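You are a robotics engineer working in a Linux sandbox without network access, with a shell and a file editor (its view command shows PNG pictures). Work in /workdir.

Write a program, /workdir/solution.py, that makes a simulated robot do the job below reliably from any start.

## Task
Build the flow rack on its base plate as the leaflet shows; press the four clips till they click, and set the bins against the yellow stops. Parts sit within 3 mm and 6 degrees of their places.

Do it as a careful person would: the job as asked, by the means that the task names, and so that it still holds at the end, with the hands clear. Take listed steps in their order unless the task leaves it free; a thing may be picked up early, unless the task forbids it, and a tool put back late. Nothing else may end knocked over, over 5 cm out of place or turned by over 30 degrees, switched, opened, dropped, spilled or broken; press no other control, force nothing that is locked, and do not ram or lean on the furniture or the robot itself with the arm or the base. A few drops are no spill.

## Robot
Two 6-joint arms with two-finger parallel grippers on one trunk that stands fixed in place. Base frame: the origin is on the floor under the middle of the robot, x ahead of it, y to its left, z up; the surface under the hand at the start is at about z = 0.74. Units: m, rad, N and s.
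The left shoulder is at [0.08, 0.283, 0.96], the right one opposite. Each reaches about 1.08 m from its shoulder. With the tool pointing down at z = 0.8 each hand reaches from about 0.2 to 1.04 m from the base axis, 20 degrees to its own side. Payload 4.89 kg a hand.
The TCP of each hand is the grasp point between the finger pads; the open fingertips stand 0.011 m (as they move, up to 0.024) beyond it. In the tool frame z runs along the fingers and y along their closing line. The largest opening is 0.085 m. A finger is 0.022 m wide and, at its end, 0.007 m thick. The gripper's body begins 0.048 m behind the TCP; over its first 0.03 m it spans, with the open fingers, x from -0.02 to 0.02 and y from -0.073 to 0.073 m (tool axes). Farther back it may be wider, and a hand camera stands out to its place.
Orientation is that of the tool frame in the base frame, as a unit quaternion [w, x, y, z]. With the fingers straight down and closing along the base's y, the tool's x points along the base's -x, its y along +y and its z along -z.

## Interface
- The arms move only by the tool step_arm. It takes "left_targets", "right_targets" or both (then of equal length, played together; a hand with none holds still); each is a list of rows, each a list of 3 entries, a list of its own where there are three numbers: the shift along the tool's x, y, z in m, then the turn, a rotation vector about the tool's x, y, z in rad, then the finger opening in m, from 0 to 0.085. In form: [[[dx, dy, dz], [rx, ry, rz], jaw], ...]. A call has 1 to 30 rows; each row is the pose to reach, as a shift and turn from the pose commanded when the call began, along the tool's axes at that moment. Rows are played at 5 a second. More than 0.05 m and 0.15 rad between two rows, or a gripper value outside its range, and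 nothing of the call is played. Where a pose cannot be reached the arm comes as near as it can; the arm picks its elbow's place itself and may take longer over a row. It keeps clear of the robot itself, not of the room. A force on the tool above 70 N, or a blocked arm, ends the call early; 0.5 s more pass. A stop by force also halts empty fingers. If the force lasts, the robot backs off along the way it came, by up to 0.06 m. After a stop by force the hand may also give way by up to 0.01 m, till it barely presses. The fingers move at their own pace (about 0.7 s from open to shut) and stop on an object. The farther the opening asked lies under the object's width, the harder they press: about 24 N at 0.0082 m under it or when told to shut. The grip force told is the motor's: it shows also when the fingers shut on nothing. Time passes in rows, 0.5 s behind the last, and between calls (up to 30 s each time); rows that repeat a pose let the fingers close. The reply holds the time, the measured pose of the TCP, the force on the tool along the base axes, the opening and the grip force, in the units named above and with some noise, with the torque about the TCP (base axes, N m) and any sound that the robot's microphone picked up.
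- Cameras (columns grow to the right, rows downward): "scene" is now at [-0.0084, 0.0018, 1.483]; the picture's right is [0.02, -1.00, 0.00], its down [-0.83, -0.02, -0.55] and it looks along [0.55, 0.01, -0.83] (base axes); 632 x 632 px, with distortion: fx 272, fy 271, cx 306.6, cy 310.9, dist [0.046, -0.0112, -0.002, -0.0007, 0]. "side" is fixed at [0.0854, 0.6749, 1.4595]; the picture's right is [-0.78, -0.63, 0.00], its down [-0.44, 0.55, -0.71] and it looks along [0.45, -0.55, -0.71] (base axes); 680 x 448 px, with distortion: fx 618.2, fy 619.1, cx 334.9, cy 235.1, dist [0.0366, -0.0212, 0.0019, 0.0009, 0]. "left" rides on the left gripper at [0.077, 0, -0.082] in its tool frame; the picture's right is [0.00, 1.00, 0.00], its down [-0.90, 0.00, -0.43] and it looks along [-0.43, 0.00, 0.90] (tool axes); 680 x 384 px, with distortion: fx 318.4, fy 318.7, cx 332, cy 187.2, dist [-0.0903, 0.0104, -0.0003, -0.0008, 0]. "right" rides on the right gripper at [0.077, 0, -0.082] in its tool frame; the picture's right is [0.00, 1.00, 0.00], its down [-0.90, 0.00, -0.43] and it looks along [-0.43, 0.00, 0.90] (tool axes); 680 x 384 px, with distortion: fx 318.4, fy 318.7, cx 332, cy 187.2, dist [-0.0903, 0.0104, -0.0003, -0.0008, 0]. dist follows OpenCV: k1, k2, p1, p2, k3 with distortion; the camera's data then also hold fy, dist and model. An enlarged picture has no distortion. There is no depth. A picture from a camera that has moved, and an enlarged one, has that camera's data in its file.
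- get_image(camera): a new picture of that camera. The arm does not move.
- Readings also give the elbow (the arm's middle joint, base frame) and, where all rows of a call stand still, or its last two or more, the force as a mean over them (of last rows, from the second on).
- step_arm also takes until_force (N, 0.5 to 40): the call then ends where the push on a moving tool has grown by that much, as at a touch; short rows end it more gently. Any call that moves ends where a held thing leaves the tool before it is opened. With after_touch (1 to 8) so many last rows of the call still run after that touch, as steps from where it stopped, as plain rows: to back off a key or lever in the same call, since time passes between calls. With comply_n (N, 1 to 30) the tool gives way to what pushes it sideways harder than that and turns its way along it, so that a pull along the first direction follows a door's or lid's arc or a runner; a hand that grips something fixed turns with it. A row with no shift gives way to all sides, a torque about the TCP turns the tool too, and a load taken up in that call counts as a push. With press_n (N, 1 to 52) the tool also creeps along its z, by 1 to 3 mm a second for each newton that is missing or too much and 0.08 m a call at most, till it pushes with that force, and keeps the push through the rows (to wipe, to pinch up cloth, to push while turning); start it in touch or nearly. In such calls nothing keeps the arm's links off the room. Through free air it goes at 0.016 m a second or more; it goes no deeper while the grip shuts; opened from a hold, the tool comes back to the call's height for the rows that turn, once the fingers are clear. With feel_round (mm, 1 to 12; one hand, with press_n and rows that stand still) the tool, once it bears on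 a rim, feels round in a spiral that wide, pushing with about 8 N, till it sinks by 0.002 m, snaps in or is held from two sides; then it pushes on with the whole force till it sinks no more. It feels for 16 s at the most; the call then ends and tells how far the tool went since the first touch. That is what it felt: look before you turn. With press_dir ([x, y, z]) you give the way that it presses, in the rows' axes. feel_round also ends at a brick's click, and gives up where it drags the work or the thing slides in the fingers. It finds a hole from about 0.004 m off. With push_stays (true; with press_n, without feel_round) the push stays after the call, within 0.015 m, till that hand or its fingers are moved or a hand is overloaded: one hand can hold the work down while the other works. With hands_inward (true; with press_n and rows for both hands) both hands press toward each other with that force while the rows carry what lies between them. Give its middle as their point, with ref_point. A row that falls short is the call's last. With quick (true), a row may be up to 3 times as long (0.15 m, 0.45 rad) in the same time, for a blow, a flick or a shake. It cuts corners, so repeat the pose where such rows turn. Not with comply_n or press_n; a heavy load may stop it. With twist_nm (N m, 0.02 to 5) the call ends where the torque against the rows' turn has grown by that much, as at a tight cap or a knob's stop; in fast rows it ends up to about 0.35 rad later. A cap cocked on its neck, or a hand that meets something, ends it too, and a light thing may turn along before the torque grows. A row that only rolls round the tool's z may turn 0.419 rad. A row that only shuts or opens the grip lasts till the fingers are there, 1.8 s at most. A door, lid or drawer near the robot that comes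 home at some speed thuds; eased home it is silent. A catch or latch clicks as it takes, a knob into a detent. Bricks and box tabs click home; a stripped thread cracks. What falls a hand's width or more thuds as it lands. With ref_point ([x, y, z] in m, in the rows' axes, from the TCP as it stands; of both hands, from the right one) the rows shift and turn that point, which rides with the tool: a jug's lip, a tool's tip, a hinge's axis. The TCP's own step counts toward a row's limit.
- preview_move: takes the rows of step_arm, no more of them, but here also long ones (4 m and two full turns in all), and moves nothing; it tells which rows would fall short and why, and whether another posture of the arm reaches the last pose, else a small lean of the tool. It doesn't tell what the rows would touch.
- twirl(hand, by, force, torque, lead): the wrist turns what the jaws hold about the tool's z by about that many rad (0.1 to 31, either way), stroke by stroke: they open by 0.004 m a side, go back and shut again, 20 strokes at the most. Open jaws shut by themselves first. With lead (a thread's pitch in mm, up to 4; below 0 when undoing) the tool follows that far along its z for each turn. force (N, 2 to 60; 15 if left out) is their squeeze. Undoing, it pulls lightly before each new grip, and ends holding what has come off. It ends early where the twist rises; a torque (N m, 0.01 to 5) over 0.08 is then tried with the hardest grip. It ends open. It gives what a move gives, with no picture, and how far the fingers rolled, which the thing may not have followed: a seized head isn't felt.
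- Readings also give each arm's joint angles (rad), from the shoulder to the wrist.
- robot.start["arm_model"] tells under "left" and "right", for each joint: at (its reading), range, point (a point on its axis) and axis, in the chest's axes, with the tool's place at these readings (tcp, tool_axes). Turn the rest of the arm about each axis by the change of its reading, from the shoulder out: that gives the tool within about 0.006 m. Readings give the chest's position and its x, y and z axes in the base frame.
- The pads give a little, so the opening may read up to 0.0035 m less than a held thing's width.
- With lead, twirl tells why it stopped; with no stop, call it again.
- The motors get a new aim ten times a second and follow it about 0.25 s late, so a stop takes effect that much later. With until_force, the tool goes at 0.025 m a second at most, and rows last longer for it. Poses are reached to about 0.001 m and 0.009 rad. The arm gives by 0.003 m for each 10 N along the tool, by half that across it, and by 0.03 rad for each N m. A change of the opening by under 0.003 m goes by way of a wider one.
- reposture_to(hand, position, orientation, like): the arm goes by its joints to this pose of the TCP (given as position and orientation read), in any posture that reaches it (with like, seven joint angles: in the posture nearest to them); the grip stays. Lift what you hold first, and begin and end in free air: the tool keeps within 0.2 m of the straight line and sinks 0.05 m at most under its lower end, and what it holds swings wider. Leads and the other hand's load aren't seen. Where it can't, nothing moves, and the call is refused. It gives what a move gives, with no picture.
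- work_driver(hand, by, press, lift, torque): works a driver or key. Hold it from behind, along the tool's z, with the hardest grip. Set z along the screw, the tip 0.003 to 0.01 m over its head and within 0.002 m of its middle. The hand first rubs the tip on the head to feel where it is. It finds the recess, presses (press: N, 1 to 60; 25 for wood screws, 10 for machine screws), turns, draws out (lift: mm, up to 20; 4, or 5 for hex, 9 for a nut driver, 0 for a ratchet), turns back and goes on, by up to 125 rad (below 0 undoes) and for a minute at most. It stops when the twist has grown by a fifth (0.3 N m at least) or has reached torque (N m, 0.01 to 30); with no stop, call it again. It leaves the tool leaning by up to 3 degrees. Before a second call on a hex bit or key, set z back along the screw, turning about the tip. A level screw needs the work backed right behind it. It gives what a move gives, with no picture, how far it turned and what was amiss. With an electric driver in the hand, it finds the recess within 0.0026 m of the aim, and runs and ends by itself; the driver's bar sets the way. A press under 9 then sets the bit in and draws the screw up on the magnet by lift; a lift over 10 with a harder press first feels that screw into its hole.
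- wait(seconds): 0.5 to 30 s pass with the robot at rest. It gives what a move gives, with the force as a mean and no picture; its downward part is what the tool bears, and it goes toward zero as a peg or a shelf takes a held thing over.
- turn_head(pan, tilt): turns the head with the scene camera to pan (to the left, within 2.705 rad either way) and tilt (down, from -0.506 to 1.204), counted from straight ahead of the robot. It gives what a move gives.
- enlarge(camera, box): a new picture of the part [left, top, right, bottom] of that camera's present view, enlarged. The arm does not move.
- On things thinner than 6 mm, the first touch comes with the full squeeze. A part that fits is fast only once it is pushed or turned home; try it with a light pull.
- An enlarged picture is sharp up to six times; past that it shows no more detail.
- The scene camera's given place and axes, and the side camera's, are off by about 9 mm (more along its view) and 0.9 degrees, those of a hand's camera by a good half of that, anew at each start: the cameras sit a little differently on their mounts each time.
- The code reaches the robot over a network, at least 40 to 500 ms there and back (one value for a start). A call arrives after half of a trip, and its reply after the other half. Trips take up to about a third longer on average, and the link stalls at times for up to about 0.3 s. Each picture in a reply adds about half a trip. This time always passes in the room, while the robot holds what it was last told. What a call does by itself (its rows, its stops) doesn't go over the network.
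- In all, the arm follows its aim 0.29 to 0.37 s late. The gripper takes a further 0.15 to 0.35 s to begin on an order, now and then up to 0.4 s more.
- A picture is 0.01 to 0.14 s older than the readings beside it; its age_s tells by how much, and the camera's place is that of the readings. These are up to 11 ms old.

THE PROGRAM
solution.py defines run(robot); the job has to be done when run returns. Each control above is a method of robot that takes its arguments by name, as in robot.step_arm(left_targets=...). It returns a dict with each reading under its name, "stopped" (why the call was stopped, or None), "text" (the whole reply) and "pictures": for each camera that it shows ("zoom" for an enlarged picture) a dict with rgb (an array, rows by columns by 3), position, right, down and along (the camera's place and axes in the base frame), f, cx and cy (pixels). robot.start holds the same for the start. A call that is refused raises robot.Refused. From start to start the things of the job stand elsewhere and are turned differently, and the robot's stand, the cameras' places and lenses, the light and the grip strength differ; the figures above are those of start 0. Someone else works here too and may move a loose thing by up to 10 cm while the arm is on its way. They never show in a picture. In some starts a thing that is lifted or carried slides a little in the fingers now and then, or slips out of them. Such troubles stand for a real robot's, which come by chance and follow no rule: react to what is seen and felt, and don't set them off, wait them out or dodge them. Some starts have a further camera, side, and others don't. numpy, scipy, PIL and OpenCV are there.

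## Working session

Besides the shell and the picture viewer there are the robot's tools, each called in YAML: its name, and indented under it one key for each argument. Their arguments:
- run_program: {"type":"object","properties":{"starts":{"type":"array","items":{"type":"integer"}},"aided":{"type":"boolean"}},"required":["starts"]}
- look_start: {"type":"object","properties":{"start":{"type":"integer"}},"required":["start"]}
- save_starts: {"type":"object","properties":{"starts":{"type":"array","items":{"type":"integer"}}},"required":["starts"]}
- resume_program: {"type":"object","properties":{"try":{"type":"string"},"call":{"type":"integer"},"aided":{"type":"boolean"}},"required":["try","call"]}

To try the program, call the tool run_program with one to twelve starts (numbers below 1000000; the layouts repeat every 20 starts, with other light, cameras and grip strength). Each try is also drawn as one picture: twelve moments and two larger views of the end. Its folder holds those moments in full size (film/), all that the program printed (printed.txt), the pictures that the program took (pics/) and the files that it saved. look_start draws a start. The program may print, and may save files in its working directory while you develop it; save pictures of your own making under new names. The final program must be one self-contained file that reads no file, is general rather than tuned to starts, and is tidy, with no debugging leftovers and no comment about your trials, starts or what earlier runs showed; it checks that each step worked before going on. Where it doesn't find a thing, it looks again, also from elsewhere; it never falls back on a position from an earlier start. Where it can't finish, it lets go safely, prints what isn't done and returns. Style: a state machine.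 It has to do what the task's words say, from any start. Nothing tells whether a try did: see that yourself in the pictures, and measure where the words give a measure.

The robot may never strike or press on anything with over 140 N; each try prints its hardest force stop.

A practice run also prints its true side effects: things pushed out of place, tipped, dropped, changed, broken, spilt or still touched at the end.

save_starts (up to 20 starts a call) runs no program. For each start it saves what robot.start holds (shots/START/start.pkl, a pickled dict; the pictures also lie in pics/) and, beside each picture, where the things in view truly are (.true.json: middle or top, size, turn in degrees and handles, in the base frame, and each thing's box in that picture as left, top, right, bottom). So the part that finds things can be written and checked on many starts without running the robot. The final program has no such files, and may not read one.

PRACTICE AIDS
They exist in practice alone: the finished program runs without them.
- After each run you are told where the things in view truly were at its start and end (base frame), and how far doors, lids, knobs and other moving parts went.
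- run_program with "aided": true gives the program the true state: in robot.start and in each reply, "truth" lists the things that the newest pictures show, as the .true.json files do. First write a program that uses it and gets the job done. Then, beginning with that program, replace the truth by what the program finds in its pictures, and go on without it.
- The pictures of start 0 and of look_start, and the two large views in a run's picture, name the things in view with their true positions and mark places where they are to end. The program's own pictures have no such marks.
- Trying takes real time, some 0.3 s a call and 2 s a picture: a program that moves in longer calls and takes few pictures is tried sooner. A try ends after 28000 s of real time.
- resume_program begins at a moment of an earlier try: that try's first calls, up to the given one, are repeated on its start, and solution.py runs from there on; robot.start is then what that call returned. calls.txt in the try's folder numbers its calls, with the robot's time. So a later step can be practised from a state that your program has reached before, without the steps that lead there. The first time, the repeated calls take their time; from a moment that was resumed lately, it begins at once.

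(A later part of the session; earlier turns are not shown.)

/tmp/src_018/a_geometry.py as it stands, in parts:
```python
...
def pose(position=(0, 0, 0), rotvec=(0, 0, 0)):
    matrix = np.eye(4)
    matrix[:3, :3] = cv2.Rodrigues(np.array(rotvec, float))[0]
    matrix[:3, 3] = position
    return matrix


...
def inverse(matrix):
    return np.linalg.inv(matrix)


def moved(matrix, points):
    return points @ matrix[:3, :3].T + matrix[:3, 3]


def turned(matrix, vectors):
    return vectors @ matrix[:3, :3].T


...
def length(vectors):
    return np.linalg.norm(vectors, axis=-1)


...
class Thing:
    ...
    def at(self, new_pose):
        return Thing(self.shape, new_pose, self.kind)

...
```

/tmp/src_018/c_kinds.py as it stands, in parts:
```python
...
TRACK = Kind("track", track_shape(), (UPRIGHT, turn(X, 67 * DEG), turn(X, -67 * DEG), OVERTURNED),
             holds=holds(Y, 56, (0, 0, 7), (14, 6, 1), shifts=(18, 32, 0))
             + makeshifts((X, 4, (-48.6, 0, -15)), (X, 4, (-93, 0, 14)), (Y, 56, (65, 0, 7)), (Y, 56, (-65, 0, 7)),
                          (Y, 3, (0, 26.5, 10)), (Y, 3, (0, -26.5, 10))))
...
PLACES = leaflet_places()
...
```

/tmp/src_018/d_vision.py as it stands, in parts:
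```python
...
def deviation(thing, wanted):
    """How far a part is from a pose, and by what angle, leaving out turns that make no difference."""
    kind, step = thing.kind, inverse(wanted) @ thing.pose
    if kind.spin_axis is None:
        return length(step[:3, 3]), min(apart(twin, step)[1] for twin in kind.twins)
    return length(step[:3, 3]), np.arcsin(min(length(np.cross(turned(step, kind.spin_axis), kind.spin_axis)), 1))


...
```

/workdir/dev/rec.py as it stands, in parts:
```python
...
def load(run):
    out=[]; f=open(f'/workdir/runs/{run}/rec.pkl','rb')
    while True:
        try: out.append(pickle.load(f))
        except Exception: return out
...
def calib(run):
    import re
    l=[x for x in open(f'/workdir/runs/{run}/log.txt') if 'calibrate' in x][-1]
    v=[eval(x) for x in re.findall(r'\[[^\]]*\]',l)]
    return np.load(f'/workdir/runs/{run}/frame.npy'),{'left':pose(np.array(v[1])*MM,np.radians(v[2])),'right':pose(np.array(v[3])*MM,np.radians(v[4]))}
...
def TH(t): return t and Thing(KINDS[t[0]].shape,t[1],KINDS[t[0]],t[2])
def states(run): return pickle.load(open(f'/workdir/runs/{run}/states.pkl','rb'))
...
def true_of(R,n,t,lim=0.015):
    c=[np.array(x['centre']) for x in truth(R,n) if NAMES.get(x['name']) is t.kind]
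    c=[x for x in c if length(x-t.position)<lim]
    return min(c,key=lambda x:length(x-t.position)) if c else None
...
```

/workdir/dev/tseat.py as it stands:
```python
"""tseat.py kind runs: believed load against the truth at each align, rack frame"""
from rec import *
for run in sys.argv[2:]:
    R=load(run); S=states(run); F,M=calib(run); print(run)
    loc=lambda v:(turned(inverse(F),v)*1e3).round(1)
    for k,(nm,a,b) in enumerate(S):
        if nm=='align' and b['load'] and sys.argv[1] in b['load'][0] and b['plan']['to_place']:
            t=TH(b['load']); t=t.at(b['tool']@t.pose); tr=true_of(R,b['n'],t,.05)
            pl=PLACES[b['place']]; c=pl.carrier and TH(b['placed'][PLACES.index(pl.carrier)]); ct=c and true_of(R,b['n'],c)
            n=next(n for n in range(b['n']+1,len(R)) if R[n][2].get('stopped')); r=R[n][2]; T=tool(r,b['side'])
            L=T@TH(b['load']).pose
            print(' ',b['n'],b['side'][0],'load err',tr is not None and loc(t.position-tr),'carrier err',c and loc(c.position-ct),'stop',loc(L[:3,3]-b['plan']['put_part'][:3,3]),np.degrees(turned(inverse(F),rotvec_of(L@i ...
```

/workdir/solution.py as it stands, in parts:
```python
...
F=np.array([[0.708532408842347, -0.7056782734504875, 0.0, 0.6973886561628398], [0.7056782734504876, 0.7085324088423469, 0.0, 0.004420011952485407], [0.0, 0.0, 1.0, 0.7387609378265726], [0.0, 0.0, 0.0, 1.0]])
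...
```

```bash
cd /workdir; cat src/f_bench.py
```

```text
# --------------------------------------------------------------------------------------- the bench

SURE, DOUBTFUL = 0.45, 0.3
KIT_AREA = np.array([(-0.33, -0.37), (0.24, 0.34)])
SPARE_AREA = np.array([(-0.29, -0.28), (0.14, 0.28)])
TOLERANCE = (2.5 * MM, 5 * DEG)
ANYHOW = (0.02, 0.02, 0.02, 0.3, 0.3, 0.3)


def grid(area, spacing):
    return [(x, y) for x in np.arange(*area[:, 0], spacing) for y in np.arange(*area[:, 1], spacing)]


def spot_plate(view, height):
    """The likeliest places of the base plate in a wide view."""
    guesses = [Thing(PLATE.shape, pose((x, y, height)), PLATE)
               for x, y in grid(np.array([(0.35, -0.65), (1.0, 0.7)]), 0.1)]
    return distinct([find for guess in guesses for find, _ in search_patch([view], guess, 0.07)], 3)


def fit_plate(view, plate, headings, reach=0.04):
    """The plate as one view shows it, sought near a guess, turned by any of the headings."""
    guesses = [slide_model(view, plate, heading + np.arange(-8, 9, 2) * DEG, reach) for heading in headings]
    return best_fit(guesses, [view], (0.02, 0.02, 0.01, 0, 0, 0.1), reaches=(9, 6, 4, 2.5, 1.5))


def calibrated(plate, sightings, reaches):
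    """Corrects the mounts of the hand cameras so that all views agree on the plate, and returns it.

    Each sighting is an arm, a view from its camera and the plate's pose as that view alone has it.
    """
    arms = list(dict.fromkeys(arm for arm, _, _ in sightings))
    unknowns = np.concatenate([np.zeros(4)] + [[*arm.mount[:3, 3], *rotvec_of(arm.mount)] for arm in arms])

    def applied(values):
        for arm, mount in zip(arms, values[4:].reshape(-1, 2, 3)):
            arm.mount = pose(*mount)
        for arm, view, _ in sightings:
            view.pose = view.told_pose @ arm.mount
        return nudged(plate.pose, np.array([*values[:3], 0, 0, values[3]]))

    def misfits(values, matches):
        frame = applied(values)
        return np.concatenate([edge_misfit(view, frame, points, targets, normals) * weights
                               for view, points, targets, normals, weights in matches] + [10 * values])

    poses = [seen for _, _, seen in sightings]
    for reach in reaches:
        matches = []
        for (_, view, _), seen in zip(sightings, poses):
            chosen, scale = seen_edges(view, plate.at(seen), ()), MM * view.scale(plate.position)
            if len(chosen) > 30:
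                targets, normals, strength = view.edge_matches(plate.at(seen), chosen, max(reach * scale, 1.5))
                matches.append((view, plate.shape.edges[0][chosen], targets, normals, strength / scale))
        unknowns = least_squares(misfits, unknowns, args=(matches,), loss="soft_l1", f_scale=0.1,
                                 x_scale=1e-3, max_nfev=30).x
        poses = [applied(unknowns)] * len(sightings)
    return rated(plate.at(poses[0]), [view for _, view, _ in sightings])


def right_way_up(part, views):
    """The part; a sign is turned so that its top is the half that bears the white letters."""
    def whiteness(sign):
        letters = moved(sign.pose, np.array([(0, y, z) for y in range(-22, 23) for z in (4, 8, 12)]) * MM)
        return sum(sampled(view.rgb, view.project(letters)[None])[..., 0].mean() for view in views)

    if part.kind is not SIGN:
        return part
    return max(part, replace(part, pose=part.pose @ OVERTURNED), key=whiteness)


class Bench:
    """What is known to stand on the bench."""

    def __init__(self, plate):
        self.plate = plate
        self.leaflet = None
        self.loose = []
        self.placed = {}
        self.searched = []

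    @property
    def frame(self):
        return self.plate.pose

    @property
    def level(self):
        return self.frame[2, 3]

    def fixtures(self):
        return [self.plate, *(Thing(shape, self.frame) for shape in STANDS)]

    def things(self, without=None):
        things = [*self.fixtures(), self.leaflet, *self.placed.values(), *self.loose]
        return [thing for thing in things if thing is not None and thing is not without]

    def lacking(self):
        """How many parts of each kind are unaccounted for."""
        return KIT - Counter(part.kind for part in [*self.loose, *self.placed.values()])

    def wanted(self, place):
        """The part as it should sit at a place; one that rides on another part follows that one."""
        frame = self.frame
        if place.carrier in self.placed:
            frame = self.placed[place.carrier].pose @ inverse(place.carrier.pose)
        return Thing(place.kind.shape, frame @ place.pose, place.kind)

    def gaps(self, kind):
        """The parts of this kind as they should sit at the places that are still empty."""
        return [self.wanted(place) for place in PLACES if place.kind is kind and place not in self.placed]

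    def find_leaflet(self, view, frame):
        """Looks for the leaflet's stand behind the plate, which the view has at frame."""
        guess = Thing(LEAFLET.shape, frame @ pose((0.26, 0, -LEAFLET.shape.low[2])), LEAFLET)
        found = best_fit([slide_model(view, guess, np.arange(-30, 31, 2) * DEG, 0.1)], [view],
                         (0.03, 0.03, 0, 0, 0, 0.1), reaches=(15, 10, 6, 4))
        if self.leaflet is None or found.score > self.leaflet.score:
            self.leaflet = Thing(found.shape, self.frame @ inverse(frame) @ found.pose, LEAFLET, found.score)

    def candidates(self, kind, views):
        """Things in the views that look like an upright part of this kind."""
        height = self.level + np.mean(kind.footings)
        guesses = [Thing(kind.shape, self.frame @ pose((x, y, 0)), kind).standing_on(height)
                   for x, y in grid(KIT_AREA + 0.02, PATCH)]
        rough = [find for guess in guesses for find, _ in search_patch(views, guess) if self.has_room(find, 10 * MM)]
        for find, footing in itertools.product(distinct(rough, 6 + 4 * self.lacking()[kind]), kind.footings):
            found = best_fit(self.both_ways(find.standing_on(self.level + footing)), views, ON_LEVEL, self.things())
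            if not footing or found.clearance(self.things(), 0.01) < 2 * MM:
                yield found

    def find_kit(self, views):
        """Looks in the views for the parts as they are laid out, all upright."""
        finds = [find for kind in self.lacking() for find in self.candidates(kind, views)]
        for find in sorted(finds, key=lambda thing: -thing.score):
            if (find.score > SURE and self.lacking()[find.kind] and self.has_room(find, 2.5 * MM)
                    and coverage(find, views, self.things()) > 0.5):
                self.loose.append(find)

    def strange_spots(self, kind, views, count):
        """The points, near the table or on the rack, where the views hint most at a stray part."""
        points = moved(self.frame, np.array([(x, y, z) for x, y in grid(KIT_AREA, 0.012)
                                             for z in np.arange(0.015, 0.16, 0.02)
                                             if z < 0.06 or max(abs(x), abs(y)) < 0.13]))
        total, seen = np.zeros((2, len(points)))
        for view in views:
            shown = view.shows(points, self.things())
            columns, rows = view.project(points[shown]).astype(int).T
            total[shown] += strangeness(view, self.things(), kind)[rows, columns]
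            seen += shown
        scores = total / (seen + 0.7) * ramp(length(points - self.plate.position), 0.5, 0.2)
        for spot in self.searched:
            scores[length(points - spot) < 0.03] *= 0.6
        for _ in range(count):
            spot = points[scores.argmax()]
            scores[length((points - spot) * (1, 1, 0.7)) < 0.04] = 0
            self.searched.append(spot)
            yield spot

    def lying_at(self, kind, spot, views):
        """The best match in the views for a part near the spot, however it is tilted; or None."""
        others, views = self.things(), [view for view in views if view.shows(spot[None])[0]]
        guesses = [Thing(kind.shape, shifted(attitude, spot), kind) for attitude in kind.attitudes]
        rough = {find: view for guess in guesses
                 for find, view in search_patch(views, guess, 0.015 + 0.5 * kind.shape.radius)}
        finds = []
        for find in distinct(rough, 20):
            find, ray = fit(find, [rough[find]], ANYHOW, others, (4, 2.5)), unit(find.position - rough[find].eye)
            find = best_of(rated(find.at(shifted(find.pose, depth * ray)), views, others, 4 * MM)
                           for depth in np.arange(-0.04, 0.041, 0.01))
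            finds.append(rated(fit(find, views, ANYHOW, others, (5, 4, 2.5)), views, others))
        finds = [find for find in finds if self.has_room(find, 12 * MM)]
        return best_fit(distinct(finds, 6), views, ANYHOW, others, reaches=(2.5, 1.5, 1)) if finds else None

    def suspects(self, kind, views):
        """What may be a stray part of this kind in the views: upright finds, then any others."""
        def likely(finds, least):
            return distinct([find for find in finds if find and find.score > least
                             and any(own_evidence(find, view, self.things()) > DOUBTFUL for view in views)], 3)

        yield from likely(self.candidates(kind, views), SURE)
        spots = [*self.strange_spots(kind, views, 4 + len(views) // 2), *(part.position for part in self.gaps(kind))]
        yield from likely([self.lying_at(kind, spot, views) for spot in spots], DOUBTFUL)

    def identified(self, guess, views):
        """The part that lies near the guess, if two or more close views agree on it; or None."""
        others = self.things()
        guesses = [fit(way, views, ON_LEVEL, others, (6, 4, 2.5)) for way in self.both_ways(guess)]
        guesses += filter(None, [self.lying_at(guess.kind, guess.position, views)])
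        part = best_fit(guesses, views, ANYHOW, others, reaches=(2.5, 1.5, 1))
        shown = [own_evidence(part, view, others) for view in views if rated(part, [view], others).score > DOUBTFUL]
        if len(shown) > 1 and min(part.score, np.mean(shown)) > SURE and self.has_room(part, 12 * MM):
            return right_way_up(self.settled(part, views), views)
        return None

    def settled(self, part, views):
        """The part laid square on the table or the plate, if it is seen to lie nearly so."""
        for rest, twin, footing in itertools.product(part.kind.rests, part.kind.likenesses, (0, 8 * MM)):
            slope = rotvec_of(turn_onto(turned(part.pose @ twin @ rest.T, Z), Z))
            square = part.at(nudged(part.pose, np.append(0 * Z, slope))).standing_on(self.level + footing)
            if np.less(deviation(part, square.pose), (2.5 * MM, 6 * DEG)).all():
                square = best_fit([square], views, ON_LEVEL, self.things(), reaches=(1.5, 1))
                return square if square.score > 0.93 * part.score else part
        return part

    def hidden(self, points, eye):
        """The share of the points that the things hide from the eye."""
        return np.any([thing.hides(points, eye, 0) for thing in self.things()], 0).mean()

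    @staticmethod
    def both_ways(part):
        """The part as it is and, unless that makes no difference, turned end for end."""
        return [part] if len(part.kind.twins) > 1 else [part, part.at(part.pose @ HALF_TURN)]

    def within(self, area, points):
        x_y = moved(inverse(self.frame), points)[..., :2]
        return ((x_y > area[0]) & (x_y < area[1])).all()

    def has_room(self, find, overlap):
        """Whether a part could be where it was found, given everything else."""
        known = [*self.loose, *self.placed.values()]
        return (self.within(KIT_AREA, find.position) and find.bottom > self.level - overlap
                and all(length(find.position - part.position) > 12 * MM for part in known)
                and find.clearance(self.things(), 0) > -overlap)

    def check_loose(self, views):
        """Follows the loose parts that the views show; forgets those that are gone and tells where they were."""
        spots = []
        for part in list(self.loose):
            others = self.things(without=part)
            if coverage(part, views, others) > 0.65 and rated(part, views, others).score < 0.7 * part.score:
                found = best_fit([part], views, ON_LEVEL, others)
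                if found.score > 0.8 * part.score:
                    self.loose[self.loose.index(part)] = found
                elif found.score < DOUBTFUL or apart(found.pose, part.pose)[0] > 4 * MM:
                    self.loose.remove(part)
                    spots.append(part.position)
        return spots

    def measured(self, place, views):
        """The part at a place as the views show it."""
        wanted, others = self.wanted(place), self.things(without=self.placed.get(place))
        play = np.array(place.play) * (np.array(place.play) > (5 * MM,) * 3 + (10 * DEG,) * 3)
        guesses = [wanted.at(nudged(wanted.pose, share * play, wanted.pose))
                   for share in ((0, -0.3, 0.3, -0.6, 0.6) if play.any() else (0,))]
        return best_fit(guesses, views, place.play, others, reaches=(2.5, 1.5, 1), axes=wanted.pose)

    def in_place(self, place, part):
        return part.score > DOUBTFUL and np.less(deviation(part, self.frame @ place.pose), TOLERANCE).all()

    def is_fast(self, place):
        """Whether a placed part is snapped on, or lies under a later one."""
        later = [self.wanted(other) for other in PLACES[PLACES.index(place) + 1:] if other in self.placed]
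        return place.kind is CLIP or any(part.clearance([self.wanted(place)], 2 * MM) < MM for part in later)

    def seems_off(self, place, views):
        """Whether the views show that a placed part may have left its place."""
        part = self.placed[place]
        return (coverage(part, views, self.things(without=part)) > 0.5
                and not self.in_place(place, self.measured(place, views)))
```

```bash
cd /workdir; ls start0 start0/pics shots/0 shots/0/pics; python3 -c "
import json,glob
f=glob.glob('shots/0/pics/*scene*.true.json')[0]; d=json.load(open(f)); print(type(d), [x for x in (d if isinstance(d,list) else d.items())][9:13])"
```

```text
shots/0:
pics
start.pkl

shots/0/pics:
000_left.json
000_left.png
000_left.true.json
000_right.json
000_right.png
000_right.true.json
000_scene.json
000_scene.png
000_scene.true.json
000_side.json
000_side.png
000_side.true.json

start0:
pics

start0/pics:
000_left.json
000_left.png
000_right.json
000_right.png
000_scene.json
000_scene.png
000_side.json
000_side.png
<class 'dict'> []
```

View /workdir/runs/018_start53/film.png

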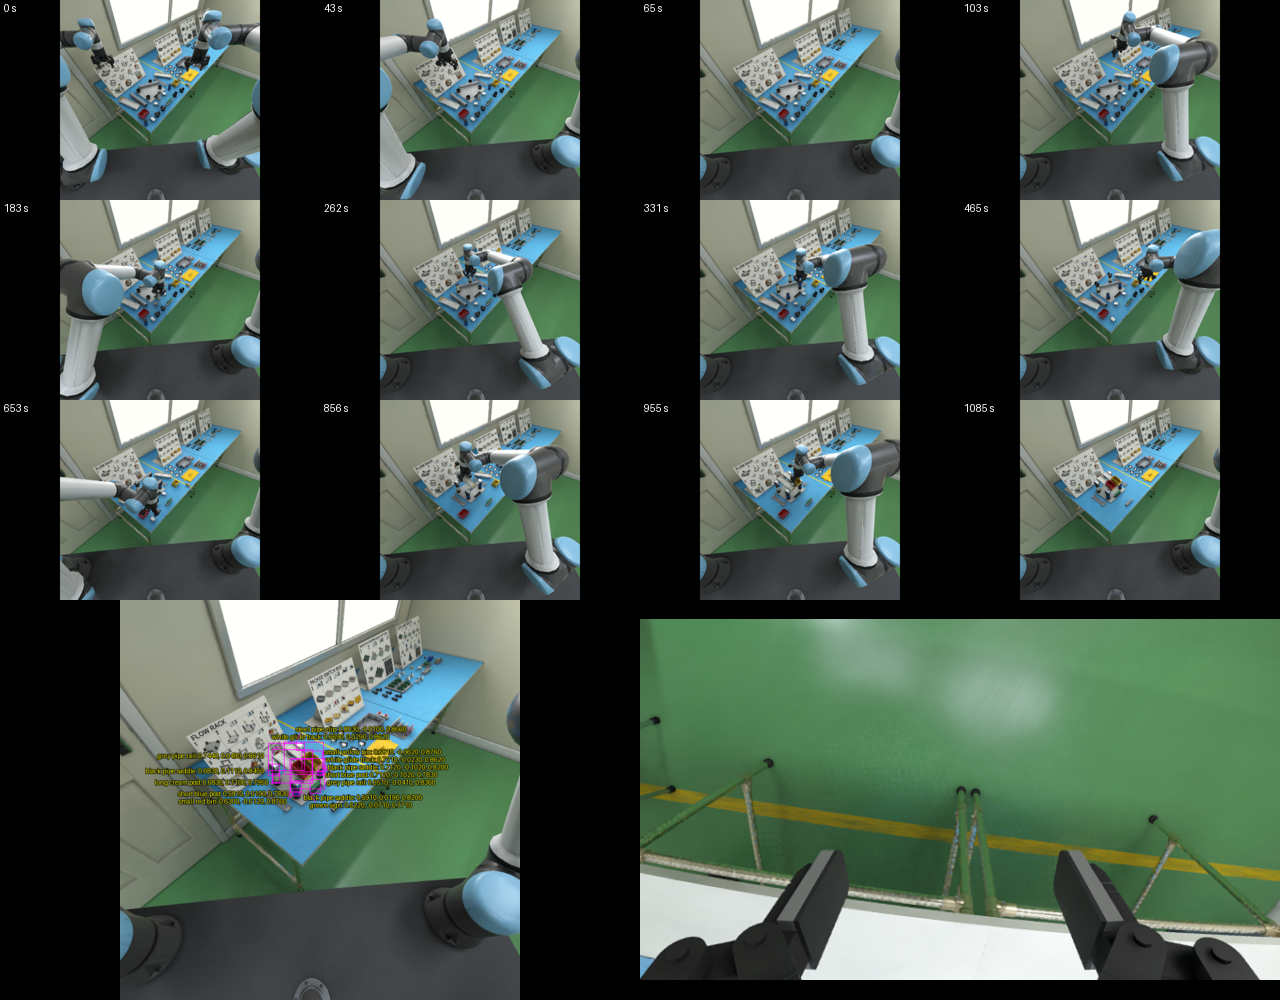

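```bash
cd /workdir; ls dev | tr '\n' ' '; echo; grep -l -i "magenta\|marks" dev/*.py; ls pics pics/* | head -30; python3 -c "
import json,glob
f=glob.glob('shots/0/pics/*scene*.true.json')[0]; d=json.load(open(f)); print({k:(v if not isinstance(v,list) else v[:1]) for k,v in d.items()})"; ls runs/018_start53 runs/018_start53/film
```

```text
ba.py data.py ed.py exam.py exp007.py exp_body.py fake.py harvest.py lastview.py layouts.py lg.sh lib.py mini.py mkexp.py mkexp2.py mount0.pkl mounts.pkl ortho.py pba.py rec.py sheet.py t1.py t10.py t11.py t12.py t13.py t2.py t3.py t4.py t5.py t6.py t7.py t8.py t9.py t_tmp.py talign.py tfall.py tfind.py tid.py tmoved.py topv.py tplan.py tseat.py tsign.py tsign2.py tstart.py why.py 
pics:
{'time_s': 0.0, 'things': [{'name': 'long cream post', 'centre': [0.382, -0.1, 0.787], 'size': [0.028, 0.028, 0.095], 'yaw': -172.0, 'tilt': 0, 'foot_top_z': [0.74, 0.835], 'box': [346, 324, 359, 347]}]}
runs/018_start53:
calls.txt
film
film.png
frame.npy
log.txt
pics
printed.txt
rec.pkl
solution.py
states.pkl

runs/018_start53/film:
00_0s.png
01_43s.png
02_65s.png
03_103s.png
04_183s.png
05_262s.png
06_331s.png
07_465s.png
08_653s.png
09_856s.png
10_955s.png
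11_1085s.pngls: cannot access 'pics/*': No such file or directory
```

```bash
cd /workdir; cat dev/lastview.py | head -30; grep -n "start0" dev/*.py | head; python3 -c "
import cv2,numpy as np
ims=[cv2.imread(f'start0/pics/000_{c}.png') for c in ('right','side','left','scene')]
for im in ims:
    m=(im[...,0]>200)&(im[...,2]>200)&(im[...,1]<80); ys,xs=np.nonzero(m); print(im.shape,len(xs) and (xs.min(),xs.max(),ys.min(),ys.max()))
"; cat start0/pics/000_right.json | head -c 900
```

```text
"""lastview.py run x y z [k]: crops of the last k hand pictures that show the point"""
from rec import *
def crops(run,P,k=3,before=10**9,half=.11,size=400):
    R=load(run); F,M=calib(run); out=[]
    for n in range(min(len(R)-1,before),0,-1):
        if R[n][0]=='enlarge' and R[n][1]['camera'] in M:
            v=view_at(R,n,M)
            if v.shows(P[None])[0] and np.abs(v.project(P)/v.size-.5).max()<.4:
                u=v.project(P); s=size/2/(half*v.scale(P))
                im=cv2.warpAffine(pic(R,n)['rgb'],np.array([[s,0,size/2-s*u[0]],[0,s,size/2-s*u[1]]]),(size,size),flags=cv2.INTER_CUBIC)
                cv2.putText(im,f'{run} {n}',(5,20),0,0.6,(255,255,0),2); out.append(im)
                if len(out)==k: break
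    return out
if __name__=='__main__':
    ims=[]
    for a in sys.argv[2:]:
        run,*p=a.split(','); ims+=crops(run,np.array(p[:3],float)/1000,int(sys.argv[1]),int(p[3]) if len(p)>3 else 10**9,size=340)
    save(ims,4)
dev/ba.py:4:P=pickle.load(open('../runs/005_start0/pics.pkl','rb'))
dev/ortho.py:22:    P=pickle.load(open('../runs/005_start0/pics.pkl','rb'))
dev/ortho.py:27:    Q=pickle.load(open('../runs/004_start0/pics.pkl','rb'))
dev/pba.py:38:    P=pickle.load(open('../runs/005_start0/pics.pkl','rb'))
dev/t1.py:2:P=pickle.load(open('../runs/005_start0/pics.pkl','rb')); M=pickle.load(open('mount0.pkl','rb'))
dev/t3.py:4:M=pickle.load(open('mounts.pkl','rb')); P=pickle.load(open('../runs/005_start0/pics.pkl','rb'))
dev/t3.py:7:    c={k:np.array(x) if isinstance(x,list) else x for k,x in json.load(open(f'../runs/002_start0/pics/{n}_zoom.json')).items()}; c['rgb']=np.array(Image.open(f'../runs/002_start0/pics/{n}_zoom.png').convert('RGB')); return c
(384, 680, 3) (np.int64(341), np.int64(679), np.int64(0), np.int64(214))
(448, 680, 3) (np.int64(197), np.int64(558), np.int64(90), np.int64(381))
(384, 680, 3) (np.int64(0), np.int64(292), np.int64(0), np.int64(200))
(632, 632, 3) (np.int64(202), np.int64(411), np.int64(247), np.int64(408))
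{"position": [0.5714, -0.2365, 1.1048], "right": [0.0001, 1.0, 0.0006], "down": [0.9024, -0.0004, 0.4311], "along": [0.4311, 0.0006, -0.9024], "f": 318.4, "cx": 332.0, "cy": 187.2, "fy": 318.7, "dist": [-0.0903, 0.0104, -0.0003, -0.0008, 0], "model": "radial", "age_s": 0.028}
```

```bash
cd /workdir; python3 -c "
import cv2,numpy as np
im=cv2.imread('start0/pics/000_side.png')[120:330,280:520]; a=cv2.resize(im,None,fx=4,fy=4,interpolation=cv2.INTER_NEAREST)
cv2.imwrite('/tmp/a.png',a)"
```

```text
(no output)
```

View /tmp/a.png

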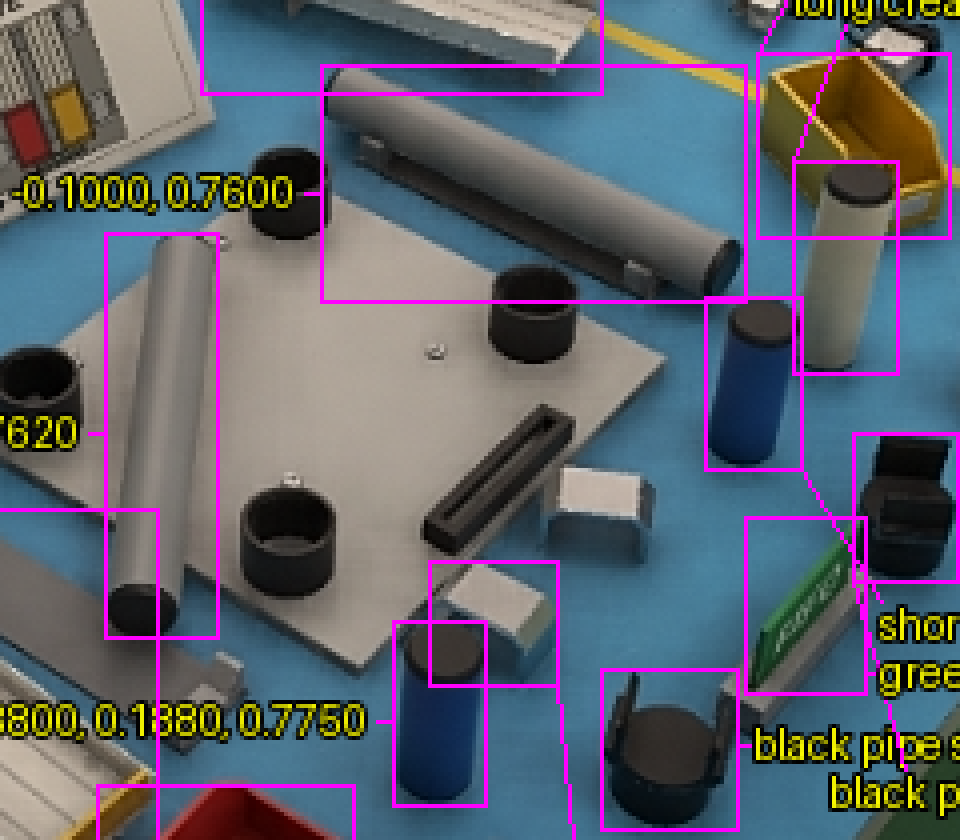

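```bash
cd /workdir; cat dev/topv.py | head -30; ls runs | head -12; ls runs/002_start0/pics runs/003*/pics | head -60
```

```text
from lib import *
COL={LONG_POST:(240,230,180),SHORT_POST:(20,20,255),SADDLE:(0,0,0),RAIL:(120,120,120),CLIP:(255,0,255),TRACK:(255,255,255),RED_BIN:(255,0,0),YELLOW_BIN:(255,220,0),SIGN:(0,255,0),PLATE:(190,190,190),LEAFLET:(150,150,100),None:(90,90,90)}
def topv(b,extra=(),k=700):
    im=np.full((int(.7*k),int(.8*k),3),(70,140,190),np.uint8); F=b.frame
    px=lambda p:np.c_[.4*k-p[:,1]*k,.33*k-p[:,0]*k].round().astype(np.int32)
    for t in sorted([*b.things(),*extra],key=lambda t:t.top if t.kind not in (PLATE,LEAFLET) else 0):
        for c,q in t.shape.solids: cv2.fillConvexPoly(im,cv2.convexHull(px(moved(inverse(F)@t.pose,q))),(0,0,0) if c=='black' and t.kind is PLATE else (255,200,0) if c=='yellow' else COL[t.kind])
    return im
002_start0
003_start0
004_start0
005_start0
006_start100
006_start105
006_start118
007_start0
008_start1
008_start3
008_start5
008_start8
runs/002_start0/pics:
000_left.json
000_left.png
000_right.json
000_right.png
000_scene.json
000_scene.png
000_side.json
000_side.png
001_zoom.json
001_zoom.png
002_zoom.json
002_zoom.png
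003_zoom.json
003_zoom.png
004_zoom.json
004_zoom.png
005_zoom.json
005_zoom.png
006_zoom.json
006_zoom.png
007_zoom.json
007_zoom.png
008_zoom.json
008_zoom.png
010_zoom.json
010_zoom.png
011_zoom.json
011_zoom.png
012_zoom.json
012_zoom.png

runs/003_start0/pics:
000_left.json
000_left.png
000_right.json
000_right.png
000_scene.json
000_scene.png
000_side.json
000_side.png
004_zoom.json
004_zoom.png
006_zoom.json
006_zoom.png
009_zoom.json
009_zoom.png
011_zoom.json
011_zoom.png
014_zoom.json
014_zoom.png
016_zoom.json
016_zoom.png
019_zoom.json
019_zoom.png
021_zoom.json
021_zoom.png
024_zoom.json
024_zoom.png
026_zoom.json
```

```bash
cd /workdir; python3 -c "
import cv2,numpy as np,glob
fs=sorted(glob.glob('runs/003_start0/pics/*zoom.png'))
ims=[]
for f in fs:
    im=cv2.resize(cv2.imread(f),(300,170),interpolation=cv2.INTER_AREA); cv2.putText(im,f[-12:-9],(5,20),0,.7,(0,0,255),2); ims.append(im)
while len(ims)%4: ims.append(0*ims[0])
cv2.imwrite('/tmp/a.png',np.vstack([np.hstack(ims[i:i+4]) for i in range(0,len(ims),4)]))"
```

```text
(no output)
```

View /tmp/a.png

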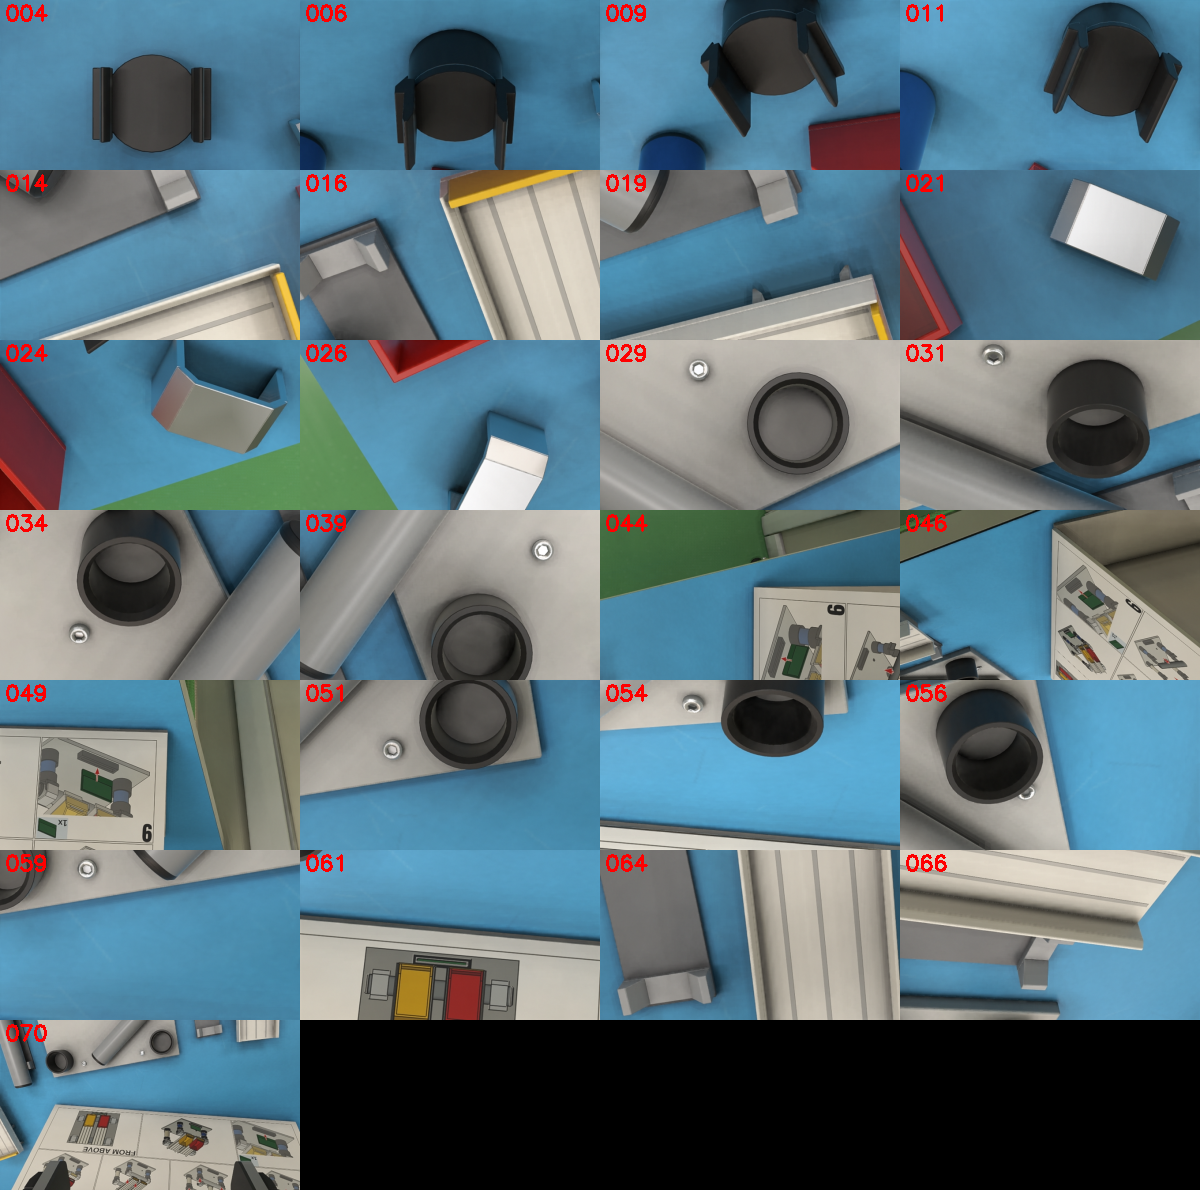

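```bash
cd /workdir; python3 -c "
import cv2,numpy as np,glob
a=cv2.imread('runs/003_start0/pics/061_zoom.png'); print(a.shape)
h,w=a.shape[:2]; a=a[int(.52*h):,int(.15*w):int(.78*w)]
cv2.imwrite('/tmp/a.png',cv2.resize(a,None,fx=1300/a.shape[1],fy=1300/a.shape[1],interpolation=cv2.INTER_CUBIC))
fs=sorted(glob.glob('runs/002_start0/pics/*zoom.png'))
ims=[]
for f in fs:
    im=cv2.resize(cv2.imread(f),(200,130),interpolation=cv2.INTER_AREA); cv2.putText(im,f[-12:-9],(5,20),0,.7,(0,0,255),2); ims.append(im)
while len(ims)%6: ims.append(0*ims[0])
cv2.imwrite('/tmp/b.png',np.vstack([np.hstack(ims[i:i+6]) for i in range(0,len(ims),6)]))"
```

```text
(385, 680, 3)
```

View /tmp/a.png

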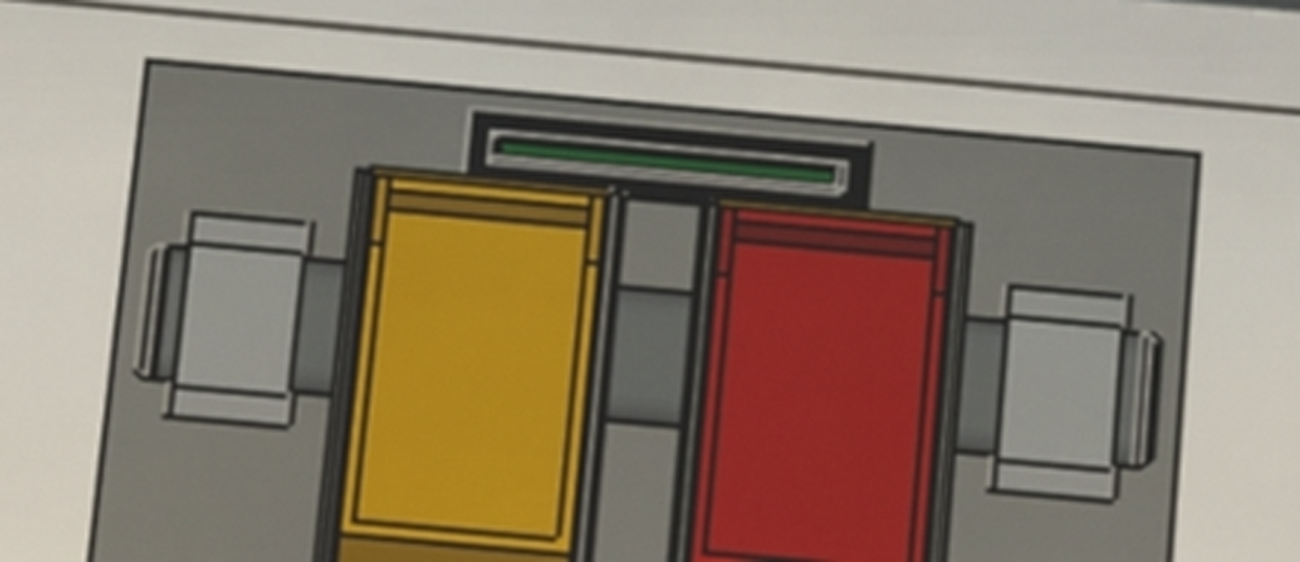

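View /tmp/b.png

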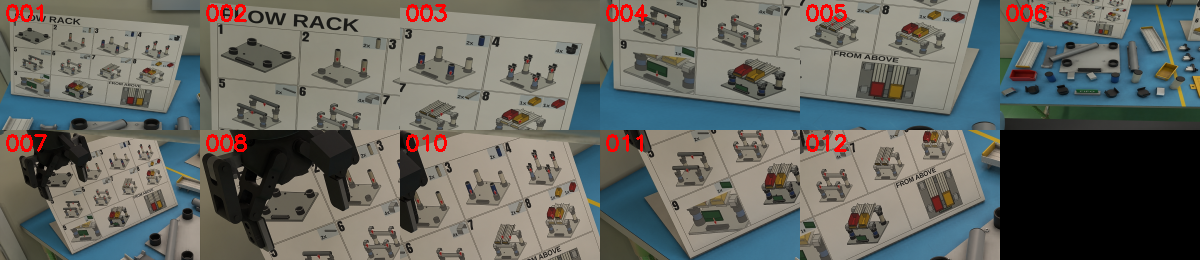

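```bash
cd /workdir/dev; cat > tdev.py <<'E'
"""tdev.py runs: measured deviation of placed parts, and true end offsets in the rack frame"""
from rec import *
from collections import defaultdict
D=defaultdict(list); T=defaultdict(list)
for run in sys.argv[1:]:
    R=load(run); S=states(run); F,M=calib(run); b=S[-1][2]
    for i,t in b['placed'].items():
        pl=PLACES[i]; t=TH(t); d=deviation(t,F@pl.pose); key=pl.kind.name+(pl.where if pl.kind is TRACK else '')
        D[key].append((d[0]*1e3,np.degrees(d[1])))
        tr=true_of(R,b['n'],t)
        if tr is not None: T[key].append(np.r_[(moved(inverse(F),tr)-pl.pose[:3,3])*1e3,turned(inverse(F),t.position-tr)*1e3])
for k in D:
    t=np.array(T[k]); print(f'{k:12s} measured max',np.max(D[k],0).round(1),'true mean',t[:,:3].mean(0).round(1),'sd',t[:,:3].std(0).round(1),'max',length(t[:,:3]).max().round(1),'belief err sd',t[:,3:].std(0).round(1),'mean',t[:,3:].mean(0).round(1))
E
OMP_NUM_THREADS=1 python3 tdev.py $(cd ../runs; ls -d 018_*) 015_start25 015_start28 015_start33 015_start36
```

```text
cream post   measured max [0.7 0. ] true mean [ 0.  -0.  -0.1] sd [0.5 0.4 0.5] max 1.1 belief err sd [0.5 0.4 0.5] mean [-0.1  0.1  0.1]
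blue post    measured max [0.8 0. ] true mean [0.1 0.  0.4] sd [0.4 0.4 0.5] max 1.5 belief err sd [0.5 0.5 0.5] mean [-0.1  0.1 -0.4]
saddle       measured max [1.3 0.6] true mean [ 0.2 -0.   0.4] sd [0.4 0.5 0.5] max 1.5 belief err sd [0.5 0.6 0.5] mean [-0.1 -0.1 -0.4]
rail         measured max [1.2 0. ] true mean [ 0.2 -0.4  0.4] sd [0.4 0.9 0.5] max 2.6 belief err sd [0.5 0.8 0.5] mean [-0.3  0.1 -0.4]
clip         measured max [0. 0.] true mean [ 0.1 -0.1  0.7] sd [0.5 0.5 0.5] max 1.6 belief err sd [0.5 0.5 0.5] mean [-0.1  0.1 -0.7]
trackleft    measured max [1.2 0.4] true mean [-0.3  1.   0.1] sd [0.3 0.4 0.5] max 1.9 belief err sd [0.6 0.4 0.5] mean [ 0.3 -0.8 -0.1]
trackright   measured max [1.4 0.3] true mean [-0.2  0.   0.1] sd [0.3 0.5 0.5] max 1.3 belief err sd [0.4 0.4 0.5] mean [ 0.3  0.1 -0.1]
yellow bin   measured max [1.8 0.8] true mean [-0.1  0.1  0.4] sd [0.6 0.8 0.5] max 1.7 belief err sd [0.6 0.4 0.5] mean [ 0.1 -0.1 -0.3]
red bin      measured max [2.1 0.4] true mean [-0.2  0.2  0.4] sd [0.6 0.5 0.5] max 1.7 belief err sd [0.7 0.5 0.5] mean [ 0.  -0.1 -0.4]
sign         measured max [1.  3.8] true mean [-0.3 -0.   0.4] sd [0.4 0.4 0.5] max 1.5 belief err sd [0.5 0.4 0.5] mean [ 0.3 -0.1 -0.4]
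```

```bash
cd /workdir/dev; cat > t_tmp.py <<'E'
from rec import *
for run in sys.argv[1:]:
    R=load(run); S=states(run); F,M=calib(run); e=S[-1][2]; out=[]
    loc=lambda v:(turned(inverse(F),v)*1e3).round(1)
    fe=np.mean([moved(inverse(F),true_of(R,e['n'],TH(e['placed'][i])))-PLACES[i].pose[:3,3] for i in range(8)],0)*1e3
    for k,(nm,a,b) in enumerate(S):
        if nm=='align' and b['load'] and 'rail' in b['load'][0] and b['plan']['to_place']:
            t=TH(b['load']); t=t.at(b['tool']@t.pose); tr=true_of(R,b['n'],t,.05)
            slid=length(TH(b['load']).position-TH(a['load']).position)*1e3
            i=b['place']; p=TH(e['placed'][i]); te=true_of(R,e['n'],p); w=(F@PLACES[i].pose)[:3,3]
            out.append(f"| loaderr {loc(t.position-tr)[1]:5.1f} slid {slid:.1f} end {loc(te-w)[1]:5.1f} seen {loc(p.position-w)[1]:5.1f}")
    print(run,fe.round(1),*out)
E
OMP_NUM_THREADS=1 python3 t_tmp.py $(cd ../runs; ls -d 018_*) 015_start25 015_start28 015_start33 015_start36
```

```text
018_start41 [ 0.4 -0.3 -0.1] | loaderr   0.2 slid 0.0 end  -1.0 seen  -0.0 | loaderr   0.5 slid 0.0 end  -1.7 seen  -0.4
018_start43 [ 0.  -0.5 -0.1] | loaderr   0.3 slid 0.0 end  -0.5 seen  -0.1 | loaderr   0.5 slid 0.0 end  -1.2 seen  -0.6
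018_start48 [ 0.2  0.1 -0.5] | loaderr  -0.3 slid 0.0 end   0.4 seen  -0.1 | loaderr   0.5 slid 1.9 end  -1.0 seen  -0.2
018_start51 [-0.2  0.3  0.1] | loaderr  -0.1 slid 0.0 end   0.3 seen  -0.6 | loaderr  -0.1 slid 0.0 end   0.2 seen   0.1
018_start52 [0.1 0.3 1.1] | loaderr  -0.1 slid 2.0 end  -0.7 seen  -0.6 | loaderr   0.7 slid 0.0 end  -0.7 seen  -1.1
018_start53 [-0.1  0.1  1.1] | loaderr  -0.0 slid 0.0 end  -1.3 seen  -0.5 | loaderr  -0.0 slid 0.0 end   0.6 seen   0.0
018_start54 [ 0.2  0.5 -0.1] | loaderr  -0.3 slid 0.0 end   0.9 seen   0.2 | loaderr   0.4 slid 0.0 end   0.4 seen   0.0
018_start55 [ 0.3  0.1 -0.3] | loaderr  -0.3 slid 3.4 end   0.6 seen  -0.5 | loaderr   0.1 slid 0.0 end  -0.1 seen  -0.0
015_start25 [0.1 0.3 0.1] | loaderr  -0.2 slid 0.0 end   0.1 seen  -0.4 | loaderr  -0.1 slid 0.0 end   0.4 seen  -0.5
015_start28 [ 0.6 -0.1  0.3] | loaderr  -0.0 slid 0.7 end  -1.9 seen  -0.4 | loaderr  -0.1 slid 0.0 end  -1.1 seen  -0.3
015_start33 [-0.5 -0.6  0.4] | loaderr   0.4 slid 0.0 end  -2.6 seen  -1.0 | loaderr   0.3 slid 0.0 end  -0.4 seen  -0.3
015_start36 [ 0.6 -0.3  0.8] | loaderr   0.0 slid 0.0 end   0.1 seen   0.3 | loaderr  -0.6 slid 0.0 end   0.1 seen   0.2
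```

```bash
cd /workdir; grep -H " press " runs/*/log.txt | cut -c1-150 | head -20; cd dev; OMP_NUM_THREADS=1 python3 tseat.py saddle 018_start48 | cut -c1-150; cat ed.py
```

```text
runs/008_start5/log.txt:#470    844+14  c0.0  press    
runs/008_start5/log.txt:#499    897+14  c0.0  press    
runs/008_start5/log.txt:#527    946+14  c0.0  press    >!!Halted: the part's top is 11 mm off 
018_start48
  233 l load err [ 0.5 -0.4  0.6] carrier err None stop [ 0.4 -1.   0.4] [ 0.3 -0.  -0.1] F [-1.  1.  1.] release
  249 l load err [ 0.6 -0.9  0.4] carrier err None stop [ 0.2 -0.7  0. ] [-0.1 -0.   0.1] F [-0.  0.  0.] release
  265 l load err [0.1 0.2 0.8] carrier err None stop [-0.  -0.4  4.1] [-0.1  0.1 -0.2] F [-0.  0.  2.] align
  270 l load err [-0.3 -0.1  2.6] carrier err None stop [ 0.3 -0.3  1.7] [ 0.  -0.2 -0.2] F [ 0. -0.  2.] release
  290 r load err [0.5 0.5 0.8] carrier err None stop [0.5 0.  0.2] [-0.1 -0.1 -0.1] F [-0. -0.  1.] release
def sub(fn,*pairs):
    fn='/workdir/src/'+fn; s=open(fn).read()
    for a,b in zip(pairs[::2],pairs[1::2]):
        if isinstance(a,tuple):
            i=s.index(a[0]); j=s.index(a[1],i) if a[1] else len(s); s=s[:i]+b+s[j:]
        else:
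            assert s.count(a)==1,(a,s.count(a)); s=s.replace(a,b)
    open(fn,'w').write(s)
```

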